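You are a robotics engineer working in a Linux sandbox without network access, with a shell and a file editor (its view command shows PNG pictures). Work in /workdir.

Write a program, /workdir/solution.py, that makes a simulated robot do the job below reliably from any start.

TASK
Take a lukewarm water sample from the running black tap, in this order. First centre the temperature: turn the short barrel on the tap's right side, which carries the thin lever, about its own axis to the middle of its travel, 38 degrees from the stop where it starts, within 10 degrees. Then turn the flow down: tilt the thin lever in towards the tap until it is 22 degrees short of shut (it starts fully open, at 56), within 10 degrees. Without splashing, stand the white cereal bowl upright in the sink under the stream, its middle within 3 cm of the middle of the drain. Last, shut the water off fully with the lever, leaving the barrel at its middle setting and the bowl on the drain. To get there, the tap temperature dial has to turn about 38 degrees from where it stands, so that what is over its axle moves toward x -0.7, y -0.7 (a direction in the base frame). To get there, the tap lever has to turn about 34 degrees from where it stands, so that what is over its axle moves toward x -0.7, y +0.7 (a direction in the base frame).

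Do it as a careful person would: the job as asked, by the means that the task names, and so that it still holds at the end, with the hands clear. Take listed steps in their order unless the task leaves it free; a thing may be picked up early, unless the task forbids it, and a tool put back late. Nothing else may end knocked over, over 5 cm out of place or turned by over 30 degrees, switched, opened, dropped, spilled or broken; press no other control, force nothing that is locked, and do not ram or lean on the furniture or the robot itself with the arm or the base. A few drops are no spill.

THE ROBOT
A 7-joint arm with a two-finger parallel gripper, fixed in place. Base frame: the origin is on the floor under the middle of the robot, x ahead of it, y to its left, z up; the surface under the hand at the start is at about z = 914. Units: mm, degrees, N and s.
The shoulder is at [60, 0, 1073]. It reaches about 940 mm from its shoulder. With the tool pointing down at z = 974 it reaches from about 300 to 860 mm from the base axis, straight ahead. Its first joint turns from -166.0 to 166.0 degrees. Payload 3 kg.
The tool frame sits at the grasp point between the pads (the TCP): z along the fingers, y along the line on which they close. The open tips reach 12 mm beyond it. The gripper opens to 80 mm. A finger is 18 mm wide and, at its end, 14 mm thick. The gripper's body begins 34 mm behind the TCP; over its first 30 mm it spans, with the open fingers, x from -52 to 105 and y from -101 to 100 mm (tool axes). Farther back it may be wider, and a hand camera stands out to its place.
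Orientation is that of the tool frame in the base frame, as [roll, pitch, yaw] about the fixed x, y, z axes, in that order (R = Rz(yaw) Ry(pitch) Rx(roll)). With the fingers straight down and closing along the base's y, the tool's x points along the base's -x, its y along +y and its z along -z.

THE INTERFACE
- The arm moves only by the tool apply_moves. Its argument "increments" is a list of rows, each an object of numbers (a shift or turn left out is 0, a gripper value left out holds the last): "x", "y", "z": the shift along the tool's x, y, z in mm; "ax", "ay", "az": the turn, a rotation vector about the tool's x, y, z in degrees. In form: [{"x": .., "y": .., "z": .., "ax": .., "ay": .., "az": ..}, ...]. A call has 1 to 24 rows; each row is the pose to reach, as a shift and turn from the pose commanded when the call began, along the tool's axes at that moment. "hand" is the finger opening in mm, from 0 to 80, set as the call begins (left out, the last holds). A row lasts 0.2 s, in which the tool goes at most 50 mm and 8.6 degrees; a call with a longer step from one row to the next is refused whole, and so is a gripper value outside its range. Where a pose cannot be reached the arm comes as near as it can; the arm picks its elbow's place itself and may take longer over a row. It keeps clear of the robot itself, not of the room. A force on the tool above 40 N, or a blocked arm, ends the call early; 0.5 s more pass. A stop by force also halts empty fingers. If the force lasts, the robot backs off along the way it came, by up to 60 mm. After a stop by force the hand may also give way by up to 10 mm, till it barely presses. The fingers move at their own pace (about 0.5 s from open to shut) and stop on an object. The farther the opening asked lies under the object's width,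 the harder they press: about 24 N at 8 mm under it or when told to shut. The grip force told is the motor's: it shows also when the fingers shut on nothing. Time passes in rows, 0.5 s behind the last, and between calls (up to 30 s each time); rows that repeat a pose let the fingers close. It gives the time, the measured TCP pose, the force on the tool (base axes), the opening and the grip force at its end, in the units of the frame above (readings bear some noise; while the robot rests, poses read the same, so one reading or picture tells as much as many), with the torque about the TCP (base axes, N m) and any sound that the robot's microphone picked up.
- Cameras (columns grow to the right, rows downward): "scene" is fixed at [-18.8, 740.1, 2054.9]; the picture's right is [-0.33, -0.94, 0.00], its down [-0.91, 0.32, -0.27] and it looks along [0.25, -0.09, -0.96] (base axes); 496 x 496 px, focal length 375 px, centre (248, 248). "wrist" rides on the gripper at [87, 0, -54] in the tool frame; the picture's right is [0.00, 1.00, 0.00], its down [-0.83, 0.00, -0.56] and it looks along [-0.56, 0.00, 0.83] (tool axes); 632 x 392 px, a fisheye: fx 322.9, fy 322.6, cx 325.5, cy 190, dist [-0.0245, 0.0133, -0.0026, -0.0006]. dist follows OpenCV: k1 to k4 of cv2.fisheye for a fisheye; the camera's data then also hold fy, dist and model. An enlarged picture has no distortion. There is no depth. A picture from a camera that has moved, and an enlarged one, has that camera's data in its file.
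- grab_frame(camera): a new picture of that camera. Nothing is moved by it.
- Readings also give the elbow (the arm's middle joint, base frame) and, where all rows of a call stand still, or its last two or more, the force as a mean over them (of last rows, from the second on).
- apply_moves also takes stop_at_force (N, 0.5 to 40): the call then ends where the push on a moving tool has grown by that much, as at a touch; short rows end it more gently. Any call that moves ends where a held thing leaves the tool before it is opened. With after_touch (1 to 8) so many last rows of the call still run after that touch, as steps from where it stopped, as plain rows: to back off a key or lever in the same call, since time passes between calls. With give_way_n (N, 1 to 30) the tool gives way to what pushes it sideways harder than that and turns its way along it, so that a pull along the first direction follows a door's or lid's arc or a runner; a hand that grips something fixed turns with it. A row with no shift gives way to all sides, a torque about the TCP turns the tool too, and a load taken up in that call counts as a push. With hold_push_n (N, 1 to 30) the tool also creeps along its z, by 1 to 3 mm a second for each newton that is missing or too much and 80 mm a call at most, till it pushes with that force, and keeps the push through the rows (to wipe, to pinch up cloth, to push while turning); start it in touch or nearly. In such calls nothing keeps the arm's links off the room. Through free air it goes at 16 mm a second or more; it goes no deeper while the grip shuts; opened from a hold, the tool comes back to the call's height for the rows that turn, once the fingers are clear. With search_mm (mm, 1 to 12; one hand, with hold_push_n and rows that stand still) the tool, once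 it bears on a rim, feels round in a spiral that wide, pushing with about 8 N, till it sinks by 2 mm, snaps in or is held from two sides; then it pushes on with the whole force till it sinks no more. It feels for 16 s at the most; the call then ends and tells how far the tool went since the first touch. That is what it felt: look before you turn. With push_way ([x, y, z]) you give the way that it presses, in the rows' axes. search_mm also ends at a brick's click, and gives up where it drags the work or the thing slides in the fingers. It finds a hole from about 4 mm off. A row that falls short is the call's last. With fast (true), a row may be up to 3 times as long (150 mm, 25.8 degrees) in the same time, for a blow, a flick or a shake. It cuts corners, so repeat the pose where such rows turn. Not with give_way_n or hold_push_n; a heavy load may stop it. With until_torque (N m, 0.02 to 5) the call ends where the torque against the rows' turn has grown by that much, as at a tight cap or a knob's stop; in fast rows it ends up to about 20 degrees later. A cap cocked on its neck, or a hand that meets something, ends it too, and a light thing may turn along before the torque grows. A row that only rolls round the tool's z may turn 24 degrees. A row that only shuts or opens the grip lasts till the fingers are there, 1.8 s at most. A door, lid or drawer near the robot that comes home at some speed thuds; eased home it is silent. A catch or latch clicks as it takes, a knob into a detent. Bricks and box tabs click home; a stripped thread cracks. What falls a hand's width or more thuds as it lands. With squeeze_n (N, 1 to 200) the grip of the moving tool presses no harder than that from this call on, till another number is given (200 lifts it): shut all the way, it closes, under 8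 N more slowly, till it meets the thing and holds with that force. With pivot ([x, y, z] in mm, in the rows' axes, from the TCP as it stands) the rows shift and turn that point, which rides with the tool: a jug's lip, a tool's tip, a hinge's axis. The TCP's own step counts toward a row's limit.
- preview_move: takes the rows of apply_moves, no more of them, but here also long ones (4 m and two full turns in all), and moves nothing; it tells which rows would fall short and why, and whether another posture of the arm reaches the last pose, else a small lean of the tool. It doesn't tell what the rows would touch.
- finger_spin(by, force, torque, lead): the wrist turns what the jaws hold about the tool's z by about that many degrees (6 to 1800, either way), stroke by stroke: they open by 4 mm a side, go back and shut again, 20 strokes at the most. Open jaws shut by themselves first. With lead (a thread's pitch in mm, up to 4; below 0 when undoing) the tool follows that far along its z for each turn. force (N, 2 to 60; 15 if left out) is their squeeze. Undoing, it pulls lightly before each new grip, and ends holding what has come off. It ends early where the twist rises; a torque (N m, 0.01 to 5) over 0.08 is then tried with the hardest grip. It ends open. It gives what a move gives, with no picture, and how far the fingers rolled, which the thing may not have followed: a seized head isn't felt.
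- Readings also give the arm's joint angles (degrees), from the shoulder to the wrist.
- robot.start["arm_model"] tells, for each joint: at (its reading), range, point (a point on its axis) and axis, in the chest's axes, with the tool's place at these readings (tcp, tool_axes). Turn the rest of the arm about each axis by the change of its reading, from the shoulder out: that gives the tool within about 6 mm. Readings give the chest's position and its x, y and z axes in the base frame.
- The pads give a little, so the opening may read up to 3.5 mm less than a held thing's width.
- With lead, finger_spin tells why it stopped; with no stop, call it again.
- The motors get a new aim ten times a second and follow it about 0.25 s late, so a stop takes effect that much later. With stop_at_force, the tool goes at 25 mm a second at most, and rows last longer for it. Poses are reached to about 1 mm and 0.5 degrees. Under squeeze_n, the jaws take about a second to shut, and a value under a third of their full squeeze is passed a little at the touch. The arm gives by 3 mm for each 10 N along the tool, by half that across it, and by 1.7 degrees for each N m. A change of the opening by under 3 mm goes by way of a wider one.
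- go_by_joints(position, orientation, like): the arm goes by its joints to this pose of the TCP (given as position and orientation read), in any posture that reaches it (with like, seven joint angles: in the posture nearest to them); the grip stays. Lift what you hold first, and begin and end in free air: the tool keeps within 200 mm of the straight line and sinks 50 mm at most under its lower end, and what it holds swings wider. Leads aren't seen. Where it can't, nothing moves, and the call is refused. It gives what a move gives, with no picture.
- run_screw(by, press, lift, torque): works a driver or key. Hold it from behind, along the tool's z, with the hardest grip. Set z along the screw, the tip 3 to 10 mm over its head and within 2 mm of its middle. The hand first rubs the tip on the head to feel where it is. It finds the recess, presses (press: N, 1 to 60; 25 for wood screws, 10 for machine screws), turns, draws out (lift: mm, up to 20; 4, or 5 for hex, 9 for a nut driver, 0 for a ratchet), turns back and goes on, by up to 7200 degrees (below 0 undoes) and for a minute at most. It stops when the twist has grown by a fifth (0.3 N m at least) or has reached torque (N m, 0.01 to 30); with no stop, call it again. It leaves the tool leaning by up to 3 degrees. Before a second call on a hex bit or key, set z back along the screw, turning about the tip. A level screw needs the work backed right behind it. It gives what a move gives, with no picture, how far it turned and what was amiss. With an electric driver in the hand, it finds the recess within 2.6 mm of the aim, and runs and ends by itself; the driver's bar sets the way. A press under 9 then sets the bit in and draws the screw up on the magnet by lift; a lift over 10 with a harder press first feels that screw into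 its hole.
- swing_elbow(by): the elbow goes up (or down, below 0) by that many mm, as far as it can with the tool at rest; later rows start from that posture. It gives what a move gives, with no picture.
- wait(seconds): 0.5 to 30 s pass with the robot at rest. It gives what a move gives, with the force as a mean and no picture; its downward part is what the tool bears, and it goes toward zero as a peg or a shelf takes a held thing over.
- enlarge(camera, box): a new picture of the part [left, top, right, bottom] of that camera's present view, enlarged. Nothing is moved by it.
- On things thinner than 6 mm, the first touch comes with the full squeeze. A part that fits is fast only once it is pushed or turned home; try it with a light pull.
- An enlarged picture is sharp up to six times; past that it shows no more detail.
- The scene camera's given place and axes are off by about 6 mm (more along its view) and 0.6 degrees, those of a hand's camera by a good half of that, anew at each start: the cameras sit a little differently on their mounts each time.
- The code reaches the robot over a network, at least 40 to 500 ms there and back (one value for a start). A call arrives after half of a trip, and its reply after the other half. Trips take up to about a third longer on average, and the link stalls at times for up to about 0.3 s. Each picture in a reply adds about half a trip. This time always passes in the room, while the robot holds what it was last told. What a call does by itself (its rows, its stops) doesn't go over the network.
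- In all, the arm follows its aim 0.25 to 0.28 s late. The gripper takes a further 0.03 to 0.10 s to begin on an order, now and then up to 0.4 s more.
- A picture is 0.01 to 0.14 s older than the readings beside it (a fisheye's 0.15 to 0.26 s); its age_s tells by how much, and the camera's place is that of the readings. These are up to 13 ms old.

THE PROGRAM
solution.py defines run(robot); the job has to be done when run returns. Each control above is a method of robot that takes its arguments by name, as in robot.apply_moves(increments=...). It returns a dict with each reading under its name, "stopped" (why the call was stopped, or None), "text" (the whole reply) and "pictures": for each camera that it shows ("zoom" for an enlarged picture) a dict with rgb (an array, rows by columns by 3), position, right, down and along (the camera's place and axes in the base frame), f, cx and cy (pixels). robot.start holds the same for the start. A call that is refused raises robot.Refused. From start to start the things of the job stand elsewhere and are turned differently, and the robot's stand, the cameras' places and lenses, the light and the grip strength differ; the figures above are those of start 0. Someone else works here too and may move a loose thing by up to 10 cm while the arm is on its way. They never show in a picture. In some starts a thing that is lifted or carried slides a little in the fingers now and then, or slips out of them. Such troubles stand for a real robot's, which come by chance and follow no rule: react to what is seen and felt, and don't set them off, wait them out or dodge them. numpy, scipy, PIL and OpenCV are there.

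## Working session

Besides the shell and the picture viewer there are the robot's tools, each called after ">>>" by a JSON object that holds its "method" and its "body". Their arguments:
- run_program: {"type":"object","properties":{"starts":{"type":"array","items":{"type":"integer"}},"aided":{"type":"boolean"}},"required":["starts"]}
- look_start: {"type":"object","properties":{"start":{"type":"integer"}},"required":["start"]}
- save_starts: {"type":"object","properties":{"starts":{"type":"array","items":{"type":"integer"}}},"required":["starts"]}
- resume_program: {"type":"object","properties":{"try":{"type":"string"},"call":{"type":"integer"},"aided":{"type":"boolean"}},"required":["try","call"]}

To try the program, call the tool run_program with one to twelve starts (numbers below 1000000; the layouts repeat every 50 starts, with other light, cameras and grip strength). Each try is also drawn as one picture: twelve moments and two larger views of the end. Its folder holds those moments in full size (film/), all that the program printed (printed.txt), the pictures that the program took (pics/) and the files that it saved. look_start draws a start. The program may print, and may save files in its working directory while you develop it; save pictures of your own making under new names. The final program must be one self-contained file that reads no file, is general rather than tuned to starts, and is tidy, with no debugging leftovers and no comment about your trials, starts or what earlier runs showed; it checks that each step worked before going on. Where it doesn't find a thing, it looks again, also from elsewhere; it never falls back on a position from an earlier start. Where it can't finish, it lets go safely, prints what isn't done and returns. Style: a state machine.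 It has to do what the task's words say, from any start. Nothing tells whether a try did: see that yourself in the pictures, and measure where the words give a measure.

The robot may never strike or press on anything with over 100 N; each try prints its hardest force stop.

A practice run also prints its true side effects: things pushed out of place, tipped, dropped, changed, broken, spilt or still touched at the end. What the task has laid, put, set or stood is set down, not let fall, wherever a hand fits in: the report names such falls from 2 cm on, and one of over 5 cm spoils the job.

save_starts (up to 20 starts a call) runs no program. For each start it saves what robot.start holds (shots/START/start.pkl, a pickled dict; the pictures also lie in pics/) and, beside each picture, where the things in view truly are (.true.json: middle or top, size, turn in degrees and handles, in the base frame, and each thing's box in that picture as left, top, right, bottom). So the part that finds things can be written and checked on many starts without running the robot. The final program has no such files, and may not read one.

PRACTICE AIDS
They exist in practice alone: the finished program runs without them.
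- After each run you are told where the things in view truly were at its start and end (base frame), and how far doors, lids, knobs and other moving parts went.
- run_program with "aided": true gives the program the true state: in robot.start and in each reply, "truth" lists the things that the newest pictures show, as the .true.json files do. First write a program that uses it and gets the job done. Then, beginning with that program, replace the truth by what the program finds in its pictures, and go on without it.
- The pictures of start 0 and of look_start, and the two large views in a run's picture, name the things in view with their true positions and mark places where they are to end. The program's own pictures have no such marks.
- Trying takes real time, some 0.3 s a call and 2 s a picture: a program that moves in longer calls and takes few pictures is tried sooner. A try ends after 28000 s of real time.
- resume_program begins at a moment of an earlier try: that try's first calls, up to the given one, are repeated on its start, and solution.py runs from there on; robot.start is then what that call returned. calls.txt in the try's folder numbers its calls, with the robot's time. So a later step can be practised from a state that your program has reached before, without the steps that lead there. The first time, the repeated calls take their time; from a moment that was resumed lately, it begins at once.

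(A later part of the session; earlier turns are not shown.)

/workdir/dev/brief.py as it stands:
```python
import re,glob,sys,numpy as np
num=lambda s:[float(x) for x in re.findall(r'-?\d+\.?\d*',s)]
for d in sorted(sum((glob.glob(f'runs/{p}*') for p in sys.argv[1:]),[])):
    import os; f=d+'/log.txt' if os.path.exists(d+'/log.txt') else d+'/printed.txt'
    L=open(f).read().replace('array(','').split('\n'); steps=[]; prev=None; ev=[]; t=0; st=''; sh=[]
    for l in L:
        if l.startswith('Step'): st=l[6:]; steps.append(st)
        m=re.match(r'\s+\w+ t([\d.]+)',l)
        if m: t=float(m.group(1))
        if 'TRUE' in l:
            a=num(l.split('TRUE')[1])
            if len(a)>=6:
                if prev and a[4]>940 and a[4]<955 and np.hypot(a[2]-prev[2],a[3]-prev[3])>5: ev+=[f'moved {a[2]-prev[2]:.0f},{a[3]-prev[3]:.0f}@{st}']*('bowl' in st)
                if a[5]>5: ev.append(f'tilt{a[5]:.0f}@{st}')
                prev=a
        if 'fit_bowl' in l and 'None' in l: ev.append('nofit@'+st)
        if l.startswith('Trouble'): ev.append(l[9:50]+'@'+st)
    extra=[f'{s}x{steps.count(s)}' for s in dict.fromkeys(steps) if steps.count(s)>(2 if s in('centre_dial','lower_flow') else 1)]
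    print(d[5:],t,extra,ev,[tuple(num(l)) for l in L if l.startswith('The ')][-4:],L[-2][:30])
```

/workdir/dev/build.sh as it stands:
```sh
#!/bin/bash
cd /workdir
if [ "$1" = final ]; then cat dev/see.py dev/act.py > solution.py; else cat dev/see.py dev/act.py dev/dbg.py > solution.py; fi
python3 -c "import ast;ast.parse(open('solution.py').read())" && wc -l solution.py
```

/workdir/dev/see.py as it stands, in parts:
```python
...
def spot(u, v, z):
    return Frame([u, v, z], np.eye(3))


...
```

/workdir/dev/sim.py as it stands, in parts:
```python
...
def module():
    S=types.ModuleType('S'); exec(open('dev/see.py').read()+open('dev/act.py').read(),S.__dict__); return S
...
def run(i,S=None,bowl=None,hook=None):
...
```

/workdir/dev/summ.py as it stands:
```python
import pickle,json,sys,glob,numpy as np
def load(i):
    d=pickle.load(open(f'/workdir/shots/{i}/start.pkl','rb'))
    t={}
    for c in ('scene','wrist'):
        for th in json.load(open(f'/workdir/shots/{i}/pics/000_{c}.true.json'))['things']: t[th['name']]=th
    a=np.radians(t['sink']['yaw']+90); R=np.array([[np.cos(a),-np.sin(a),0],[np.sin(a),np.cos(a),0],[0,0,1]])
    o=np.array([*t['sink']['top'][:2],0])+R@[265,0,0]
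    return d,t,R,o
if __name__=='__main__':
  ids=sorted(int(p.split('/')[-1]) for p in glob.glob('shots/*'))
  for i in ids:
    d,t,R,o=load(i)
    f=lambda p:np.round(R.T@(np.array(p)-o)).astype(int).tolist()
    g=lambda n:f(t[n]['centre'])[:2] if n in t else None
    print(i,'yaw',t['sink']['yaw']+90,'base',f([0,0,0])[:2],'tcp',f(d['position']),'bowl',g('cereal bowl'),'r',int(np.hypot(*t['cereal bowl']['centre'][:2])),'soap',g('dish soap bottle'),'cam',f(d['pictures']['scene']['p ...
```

>>> {"method": "run_program", "body": {"starts": [197,189,171,196,164,168], "aided": true}}

```text
start 197: the program ran to its end; ended at 148 s after 75 calls; force stops 0; side effects: none; picture: runs/034_start197/film.png
truly, at the start (base frame, mm): tap temperature dial middle [402.0, 807.0, 975.0], turned to 0.0 degrees (shut 0.0, open 75.0); tap lever middle [424.0, 785.0, 1003.0], turned to 56.0 degrees (shut 0.0, open 56.0); cereal bowl middle [416.0, 106.0, 948.0], turned -45.0 degrees; sink top [169.0, 665.0, 695.0], turned -45.0 degrees
truly, at the end (base frame, mm): tap temperature dial middle [402.0, 807.0, 975.0], turned to 36.8 degrees (shut 0.0, open 75.0); tap lever middle [386.0, 787.0, 1009.0], turned to 0.0 degrees (shut 0.0, open 56.0); cereal bowl middle [243.0, 736.0, 719.0], turned 27.0 degrees; sink top [169.0, 665.0, 695.0], turned -45.0 degrees; sprayer trigger middle [565.0, 610.0, 1032.0], slid to -0.0 (shut 0.0, open 5.0); side sprayer middle [586.0, 641.0, 999.0], turned -45.0 degrees; flip lid middle [608.0, 351.0, 1085.0], turned to 112.0 degrees (shut 0.0, open 125.0); dish soap bottle middle [596.0, 339.0, 992.0], turned -45.0 degrees; hand-written notice middle [425.0, 890.0, 1157.0], turned -45.0 degrees
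truly, parts that move: tap temperature dial turns from 0 (shut) to 75 (open) degrees: 0 at the start, 0 to 37.1 on the way, 36.8 at the end; tap lever turns from 0 (shut) to 56 (open) degrees: 56 at the start, -0 to 56 on the way, 0 at the end; flip lid turns from 0 (shut) to 125 (open) degrees: 112 at the start, 112 to 112 on the way, 112 at the end; sprayer trigger slides from 0 (shut) to 5 (open) mm: -0 at the start, -0 to -0 on the way, -0 at the end; soap pump slides from 0 (shut) to 14 (open) mm: -0 at the start, -0 to -0 on the way, -0 at the end; sash window slides from 0 (shut) to 380 (open) mm: -0 at the start, -0 to -0 on the way, -0 at the end
shut_off Done.

start 189: the program ran to its end; ended at 153 s after 75 calls; force stops 0; side effects: none; picture: runs/034_start189/film.png
truly, at the start (base frame, mm): tap temperature dial middle [332.0, 877.0, 975.0], turned to 0.0 degrees (shut 0.0, open 75.0); tap lever middle [354.0, 855.0, 1003.0], turned to 56.0 degrees (shut 0.0, open 56.0); cereal bowl middle [619.0, 218.0, 948.0], turned -148.0 degrees; sink top [99.0, 735.0, 695.0], turned -45.0 degrees; flip lid middle [673.0, 557.0, 1085.0], turned to 112.0 degrees (shut 0.0, open 125.0); sprayer trigger middle [495.0, 680.0, 1032.0], slid to -0.0 (shut 0.0, open 5.0); dish soap bottle middle [662.0, 546.0, 992.0], turned -45.0 degrees; arrow card middle [688.0, 493.0, 1402.0], turned -135.0 degrees; side sprayer middle [515.0, 711.0, 999.0], turned -45.0 degrees; vase middle [666.0, 577.0, 1442.0], turned -49.0 degrees
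truly, at the end (base frame, mm): tap temperature dial middle [332.0, 877.0, 975.0], turned to 37.6 degrees (shut 0.0, open 75.0); tap lever middle [315.0, 857.0, 1009.0], turned to -0.0 degrees (shut 0.0, open 56.0); cereal bowl middle [173.0, 807.0, 719.0], turned -158.0 degrees; sink top [99.0, 735.0, 695.0], turned -45.0 degrees; sprayer trigger middle [495.0, 680.0, 1032.0], slid to -0.0 (shut 0.0, open 5.0); side sprayer middle [515.0, 711.0, 999.0], turned -45.0 degrees; hand-written notice middle [354.0, 960.0, 1157.0], turned -45.0 degrees; dish soap bottle middle [662.0, 546.0, 992.0], turned -45.0 degrees; flip lid middle [673.0, 557.0, 1085.0], turned to 112.0 degrees (shut 0.0, open 125.0)
truly, parts that move: tap temperature dial turns from 0 (shut) to 75 (open) degrees: 0 at the start, 0 to 38.1 on the way, 37.6 at the end; tap lever turns from 0 (shut) to 56 (open) degrees: 56 at the start, -0 to 56 on the way, -0 at the end; flip lid turns from 0 (shut) to 125 (open) degrees: 112 at the start, 112 to 112 on the way, 112 at the end; sprayer trigger slides from 0 (shut) to 5 (open) mm: -0 at the start, -0 to -0 on the way, -0 at the end; soap pump slides from 0 (shut) to 14 (open) mm: -0 at the start, -0 to -0 on the way, -0 at the end; sash window slides from 0 (shut) to 380 (open) mm: -0 at the start, -0 to -0 on the way, -0 at the end
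shut_off Done.

start 171: the program ran to its end; ended at 175 s after 75 calls; force stops 0; side effects: none; picture: runs/034_start171/film.png
truly, at the start (base frame, mm): tap temperature dial middle [755.0, 535.0, 975.0], turned to 0.0 degrees (shut 0.0, open 75.0); tap lever middle [755.0, 505.0, 1003.0], turned to 56.0 degrees (shut 0.0, open 56.0); cereal bowl middle [423.0, -129.0, 948.0], turned -176.0 degrees; sink top [490.0, 600.0, 695.0], turned -90.0 degrees; sprayer trigger middle [731.0, 281.0, 1032.0], slid to -0.0 (shut 0.0, open 5.0)
truly, at the end (base frame, mm): tap temperature dial middle [755.0, 535.0, 975.0], turned to 38.1 degrees (shut 0.0, open 75.0); tap lever middle [729.0, 533.0, 1009.0], turned to 0.0 degrees (shut 0.0, open 56.0); cereal bowl middle [592.0, 597.0, 719.0], turned -101.0 degrees; sink top [490.0, 600.0, 695.0], turned -90.0 degrees; sprayer trigger middle [731.0, 281.0, 1032.0], slid to -0.0 (shut 0.0, open 5.0); side sprayer middle [768.0, 289.0, 999.0], turned -90.0 degrees; hand-written notice middle [830.0, 578.0, 1157.0], turned -90.0 degrees; dish soap bottle middle [718.0, 68.0, 992.0], turned -90.0 degrees
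truly, parts that move: tap temperature dial turns from 0 (shut) to 75 (open) degrees: 0 at the start, 0 to 39.4 on the way, 38.1 at the end; tap lever turns from 0 (shut) to 56 (open) degrees: 56 at the start, 0 to 56 on the way, 0 at the end; sprayer trigger slides from 0 (shut) to 5 (open) mm: -0 at the start, -0 to -0 on the way, -0 at the end; soap pump slides from 0 (shut) to 14 (open) mm: -0 at the start, -0 to -0 on the way, -0 at the end; flip lid turns from 0 (shut) to 125 (open) degrees: 112 at the start, 112 to 112 on the way, 112 at the end; sash window slides from 0 (shut) to 380 (open) mm: -0 at the start, -0 to -0 on the way, -0 at the end
shut_off Done.

start 196: the program ran to its end; ended at 161 s after 78 calls; force stops 0; side effects: none; picture: runs/034_start196/film.png
truly, at the start (base frame, mm): tap temperature dial middle [473.0, 736.0, 975.0], turned to 0.0 degrees (shut 0.0, open 75.0); tap lever middle [495.0, 714.0, 1003.0], turned to 56.0 degrees (shut 0.0, open 56.0); cereal bowl middle [744.0, 221.0, 948.0], turned 136.0 degrees; sink top [240.0, 594.0, 695.0], turned -45.0 degrees
truly, at the end (base frame, mm): tap temperature dial middle [473.0, 736.0, 975.0], turned to 37.0 degrees (shut 0.0, open 75.0); tap lever middle [457.0, 716.0, 1009.0], turned to 0.0 degrees (shut 0.0, open 56.0); cereal bowl middle [314.0, 667.0, 719.0], turned 112.0 degrees; sink top [240.0, 594.0, 695.0], turned -45.0 degrees; sprayer trigger middle [636.0, 539.0, 1032.0], slid to -0.0 (shut 0.0, open 5.0); side sprayer middle [656.0, 570.0, 999.0], turned -45.0 degrees; hand-written notice middle [495.0, 819.0, 1157.0], turned -45.0 degrees; dish soap bottle middle [814.0, 416.0, 992.0], turned -45.0 degrees
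truly, parts that move: tap temperature dial turns from 0 (shut) to 75 (open) degrees: 0 at the start, 0 to 37.6 on the way, 37 at the end; tap lever turns from 0 (shut) to 56 (open) degrees: 56 at the start, -0 to 56 on the way, 0 at the end; sprayer trigger slides from 0 (shut) to 5 (open) mm: -0 at the start, -0 to -0 on the way, -0 at the end; soap pump slides from 0 (shut) to 14 (open) mm: -0 at the start, -0 to -0 on the way, -0 at the end; sash window slides from 0 (shut) to 380 (open) mm: -0 at the start, -0 to -0 on the way, -0 at the end; flip lid turns from 0 (shut) to 125 (open) degrees: 112 at the start, 112 to 112 on the way, 112 at the end
shut_off Done.

start 164: the program ran to its end; ended at 146 s after 72 calls; force stops 0; side effects: none; picture: runs/034_start164/film.png
truly, at the start (base frame, mm): tap temperature dial middle [912.0, -155.0, 975.0], turned to 0.0 degrees (shut 0.0, open 75.0); tap lever middle [891.0, -177.0, 1003.0], turned to 56.0 degrees (shut 0.0, open 56.0); cereal bowl middle [250.0, -160.0, 948.0], turned -138.0 degrees; sink top [771.0, 78.0, 695.0], turned -135.0 degrees
truly, at the end (base frame, mm): tap temperature dial middle [912.0, -155.0, 975.0], turned to 36.8 degrees (shut 0.0, open 75.0); tap lever middle [893.0, -139.0, 1009.0], turned to -0.0 degrees (shut 0.0, open 56.0); cereal bowl middle [842.0, 3.0, 719.0], turned -27.0 degrees; sink top [771.0, 78.0, 695.0], turned -135.0 degrees; sprayer trigger middle [716.0, -318.0, 1032.0], slid to -0.0 (shut 0.0, open 5.0); side sprayer middle [747.0, -339.0, 999.0], turned -135.0 degrees; hand-written notice middle [996.0, -178.0, 1157.0], turned -135.0 degrees; flip lid middle [512.0, -476.0, 1085.0], turned to 112.0 degrees (shut 0.0,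 open 125.0); dish soap bottle middle [500.0, -465.0, 992.0], turned -135.0 degrees
truly, parts that move: tap temperature dial turns from 0 (shut) to 75 (open) degrees: 0 at the start, 0 to 38.7 on the way, 36.8 at the end; tap lever turns from 0 (shut) to 56 (open) degrees: 56 at the start, 0 to 56 on the way, -0 at the end; sprayer trigger slides from 0 (shut) to 5 (open) mm: -0 at the start, -0 to -0 on the way, -0 at the end; soap pump slides from 0 (shut) to 14 (open) mm: -0 at the start, -0 to -0 on the way, -0 at the end; flip lid turns from 0 (shut) to 125 (open) degrees: 112 at the start, 112 to 112 on the way, 112 at the end; sash window slides from 0 (shut) to 380 (open) mm: -0 at the start, -0 to -0 on the way, -0 at the end
shut_off Done.

start 168: the program ran to its end; ended at 140 s after 73 calls; force stops 0; side effects: none; picture: runs/034_start168/film.png
truly, at the start (base frame, mm): tap temperature dial middle [705.0, 585.0, 975.0], turned to 0.0 degrees (shut 0.0, open 75.0); tap lever middle [705.0, 555.0, 1003.0], turned to 56.0 degrees (shut 0.0, open 56.0); cereal bowl middle [502.0, 24.0, 948.0], turned 83.0 degrees; sink top [440.0, 650.0, 695.0], turned -90.0 degrees; sprayer trigger middle [681.0, 331.0, 1032.0], slid to -0.0 (shut 0.0, open 5.0); flip lid middle [648.0, 13.0, 1085.0], turned to 112.0 degrees (shut 0.0, open 125.0); side sprayer middle [718.0, 339.0, 999.0], turned -90.0 degrees; dish soap bottle middle [632.0, 13.0, 992.0], turned -90.0 degrees
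truly, at the end (base frame, mm): tap temperature dial middle [705.0, 585.0, 975.0], turned to 37.0 degrees (shut 0.0, open 75.0); tap lever middle [679.0, 583.0, 1009.0], turned to -0.0 degrees (shut 0.0, open 56.0); cereal bowl middle [542.0, 648.0, 719.0], turned 109.0 degrees; sink top [440.0, 650.0, 695.0], turned -90.0 degrees; sprayer trigger middle [681.0, 331.0, 1032.0], slid to -0.0 (shut 0.0, open 5.0); side sprayer middle [718.0, 339.0, 999.0], turned -90.0 degrees; hand-written notice middle [780.0, 628.0, 1157.0], turned -90.0 degrees
truly, parts that move: tap temperature dial turns from 0 (shut) to 75 (open) degrees: 0 at the start, 0 to 37.7 on the way, 37 at the end; tap lever turns from 0 (shut) to 56 (open) degrees: 56 at the start, -0 to 56 on the way, -0 at the end; sprayer trigger slides from 0 (shut) to 5 (open) mm: -0 at the start, -0 to -0 on the way, -0 at the end; flip lid turns from 0 (shut) to 125 (open) degrees: 112 at the start, 112 to 112 on the way, 112 at the end; soap pump slides from 0 (shut) to 14 (open) mm: -0 at the start, -0 to -0 on the way, -0 at the end; sash window slides from 0 (shut) to 380 (open) mm: -0 at the start, -0 to -0 on the way, -0 at the end
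shut_off Done.
```

```bash
cd /workdir && python3 dev/brief.py 034; for d in runs/034*; do echo $d; sed -n '/Step: find_bowl/,/Step: pick_bowl/p' $d/log.txt | grep -v '  mv\|joints' | cut -c1-190; done
```

```text
034_start164 146.4 [] [] [(56.4, 37.6), (17.0, 37.1), (2.0, 3.0), (0.3, 36.2)] Done.
034_start168 140.0 [] [] [(56.0, 36.6), (21.2, 37.3), (1.0, 1.0), (-0.2, 36.5)] Done.
034_start171 174.5 [] ['nofit@find_bowl', 'nofit@find_bowl'] [(55.3, 39.7), (22.6, 37.7), (1.0, 1.0), (-0.3, 37.7)] Done.
034_start189 153.1 [] ['nofit@find_bowl', 'nofit@find_bowl'] [(56.8, 36.3), (22.4, 37.8), (2.0, 4.0), (0.5, 37.7)] Done.
034_start196 161.0 [] [] [(56.6, 34.4), (21.4, 37.2), (2.0, 5.0), (0.1, 36.6)] Done.
034_start197 147.6 [] [] [(56.5, 33.7), (21.0, 36.9), (1.0, 1.0), (0.3, 36.3)] Done.
runs/034_start164
Step: find_bowl
    pic 11 scene TRUE [16.8, 37.6] (array([-463.5, -541.1,  948.7]), 0) True
    pic 12 wrist TRUE [16.8, 37.6] (array([-463.5, -541.1,  948.7]), 0) True
       fit_bowl ((array([-464.7, -541. ,  949.6]), 'foot', array([-465.3, -540.9,  915.6]), 'lean', array([ 1. , -0.2])), [0.82])
Step: reach_bowl
    pic 13 wrist TRUE [16.8, 37.6] (array([-463.5, -541.1,  948.7]), 0) True
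       fit_bowl ((array([-464.5, -540.3,  950.5]), 'foot', array([-464.6, -540.6,  916.5]), 'lean', array([0.1, 0.5])), [1.0])
Step: pick_bowl
runs/034_start168
Step: find_bowl
    pic 11 scene TRUE [21.3, 37.7] (array([-202.1, -627.6,  948.4]), 0) True
    pic 12 wrist TRUE [21.3, 37.7] (array([-202.1, -627.6,  948.4]), 0) True
       fit_bowl ((array([-199.2, -629.3,  948.3]), 'foot', array([-198.8, -629.1,  914.3]), 'lean', array([-0.7, -0.3])), [1.0])
Step: reach_bowl
    pic 13 wrist TRUE [21.3, 37.7] (array([-202.1, -627.6,  948.4]), 0) True
       fit_bowl ((array([-201.1, -628.6,  949. ]), 'foot', array([-200.6, -628.2,  915. ]), 'lean', array([-0.9, -0.7])), [1.0])
Step: pick_bowl
runs/034_start171
Step: find_bowl
    pic 11 scene TRUE [22.9, 37.9] (array([-329.1, -730. ,  948.9]), 0) True
    pic 12 wrist TRUE [22.9, 37.9] (array([-329.1, -730. ,  948.9]), 0) True
       fit_bowl (None, [0.6, 0.6, 0.27, 0.43])
       fit_bowl (None, [0.33, 0.33, 0.53, 0.59, 0.31, 0.38, 0.36, 0.33, 0.33, 0.34])
    pic 13 wrist TRUE [22.9, 37.9] (array([-329.1, -730. ,  948.9]), 0) True
       fit_bowl ((array([-329.6, -731.3,  949.2]), 'foot', array([-329.6, -731.3,  915.2]), 'lean', array([-0.1, -0. ])), [0.99])
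Step: reach_bowl
    pic 14 wrist TRUE [22.9, 37.9] (array([-329.1, -730. ,  948.9]), 0) True
       fit_bowl ((array([-329.2, -731.9,  949.1]), 'foot', array([-329.1, -732.5,  915.2]), 'lean', array([-0.2,  1.1])), [0.99])
Step: pick_bowl
runs/034_start189
Step: find_bowl
    pic 11 scene TRUE [21.9, 38.1] (array([-259.8, -737.2,  947.9]), 0) True
    pic 12 wrist TRUE [21.9, 38.1] (array([-259.8, -737.2,  947.9]), 0) True
       fit_bowl (None, [0.33, 0.3, 0.59, 0.41])
       fit_bowl (None, [0.37, 0.58, 0.51, 0.3, 0.33, 0.33, 0.54, 0.59, 0.58, 0.49])
    pic 13 wrist TRUE [21.9, 38.1] (array([-259.8, -737.2,  947.9]), 0) True
       fit_bowl ((array([-259.2, -737. ,  949.3]), 'foot', array([-259. , -736.9,  915.3]), 'lean', array([-0.3, -0.2])), [1.0])
Step: reach_bowl
    pic 14 wrist TRUE [21.9, 38.1] (array([-259.8, -737.2,  947.9]), 0) True
       fit_bowl ((array([-259.5, -737.1,  950. ]), 'foot', array([-259.6, -736.7,  916. ]), 'lean', array([ 0.1, -0.7])), [1.0])
Step: pick_bowl
runs/034_start196
Step: find_bowl
    pic 11 scene TRUE [21.0, 37.6] (array([-171.9, -623.3,  947.6]), 0) True
    pic 12 wrist TRUE [21.0, 37.6] (array([-171.9, -623.3,  947.6]), 0) True
       fit_bowl ((array([-170. , -622. ,  948.2]), 'foot', array([-169.8, -621.8,  914.2]), 'lean', array([-0.4, -0.5])), [1.0])
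Step: reach_bowl
    pic 13 wrist TRUE [21.0, 37.6] (array([-171.9, -623.3,  947.6]), 0) True
       fit_bowl ((array([-170.5, -622.5,  949.2]), 'foot', array([-170.2, -622. ,  915.2]), 'lean', array([-0.5, -0.9])), [1.0])
Step: pick_bowl
runs/034_start197
Step: find_bowl
    pic 11 scene TRUE [20.7, 36.9] (array([-485.1, -574.4,  947.8]), 0) True
    pic 12 wrist TRUE [20.7, 36.9] (array([-485.1, -574.4,  947.8]), 0) True
       fit_bowl ((array([-485.3, -574.8,  949. ]), 'foot', array([-485.7, -574.9,  915. ]), 'lean', array([0.8, 0.2])), [0.94])
Step: reach_bowl
    pic 13 wrist TRUE [20.7, 36.9] (array([-485.1, -574.4,  947.8]), 0) True
       fit_bowl ((array([-485.5, -574.4,  949.3]), 'foot', array([-485.5, -574.4,  915.3]), 'lean', array([0.1, 0. ])), [1.0])
Step: pick_bowl
```

```bash
cd /workdir && cat > dev/t40.py <<'E'
import sys; sys.path.insert(0,'dev')
import sim, numpy as np
from multiprocessing import Pool
def one(a):
    i,u,v=a
    S=sim.module(); r=sim.run(i,S,bowl=S.spot(u,v,914)); o={}
    for st,q,c,p in r.log:
        if st in('reach_bowl','pick_bowl','carry_bowl'):
            for key,x in c.items():
                if x<8 and key!='stream' and x<o.get(key,(99,))[0]: o[key]=(int(x),st[:4])
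    Q=np.array([x[1] for x in r.log if x[0] in('reach_bowl','pick_bowl','carry_bowl')]); J=np.abs(np.diff(Q,axis=0)).max()
    m=np.minimum((Q-sim.M.RG[:,0]).min(0),(sim.M.RG[:,1]-Q).min(0))
    tr=[x[9:30] for x in r.out if 'Trou' in x or 'Not' in x]
    if tr or o or m.min()<6 or J>20: return f"{i} {[int(round(x)) for x in r.b]} bowl {u},{v} {tr[:2]} margin {m.min():.0f}@q{m.argmin()+1} jump {J:.0f} {o}"
if __name__=='__main__':
    with Pool(2) as p:
        for l in p.imap(one,[(i,u,v) for i in [int(a) for a in sys.argv[1:]] for u in (-490,-400,-300,-200,-120) for v in (-800,-720,-640,-560,-470)]):
            if l: print(l)
E
time python3 dev/t40.py 49 18 14 31 46 47 27
```

```text
49 [-705, -650, -90] bowl -120,-800 [] margin 10@q4 jump 24 {}
18 [-705, -650, 0] bowl -490,-640 [] margin 4@q4 jump 7 {}
18 [-705, -650, 0] bowl -490,-560 [] margin 5@q4 jump 7 {}
14 [-755, -600, -45] bowl -120,-800 [] margin 9@q4 jump 23 {}
real	5m29.952s
user	10m43.246s
sys	0m0.425s
```

```bash
cd /workdir && dev/build.sh final && cmp solution.py dev/final_v2.py && echo same; ls runs | sed 's/.*start//' | sort -n | uniq | tr '\n' ' '
```

```text
990 solution.py
same
0 1 2 3 4 5 6 7 8 9 10 11 12 14 18 20 27 31 33 34 36 37 38 39 40 41 42 43 44 45 46 47 48 49 56 59 62 65 66 67 69 70 75 83 84 85 104 108 113 116 119 121 122 123 124 125 126 128 155 159 164 166 168 169 171 189 196 197 206 207 210 214 227 231 233 305 318 449 
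```

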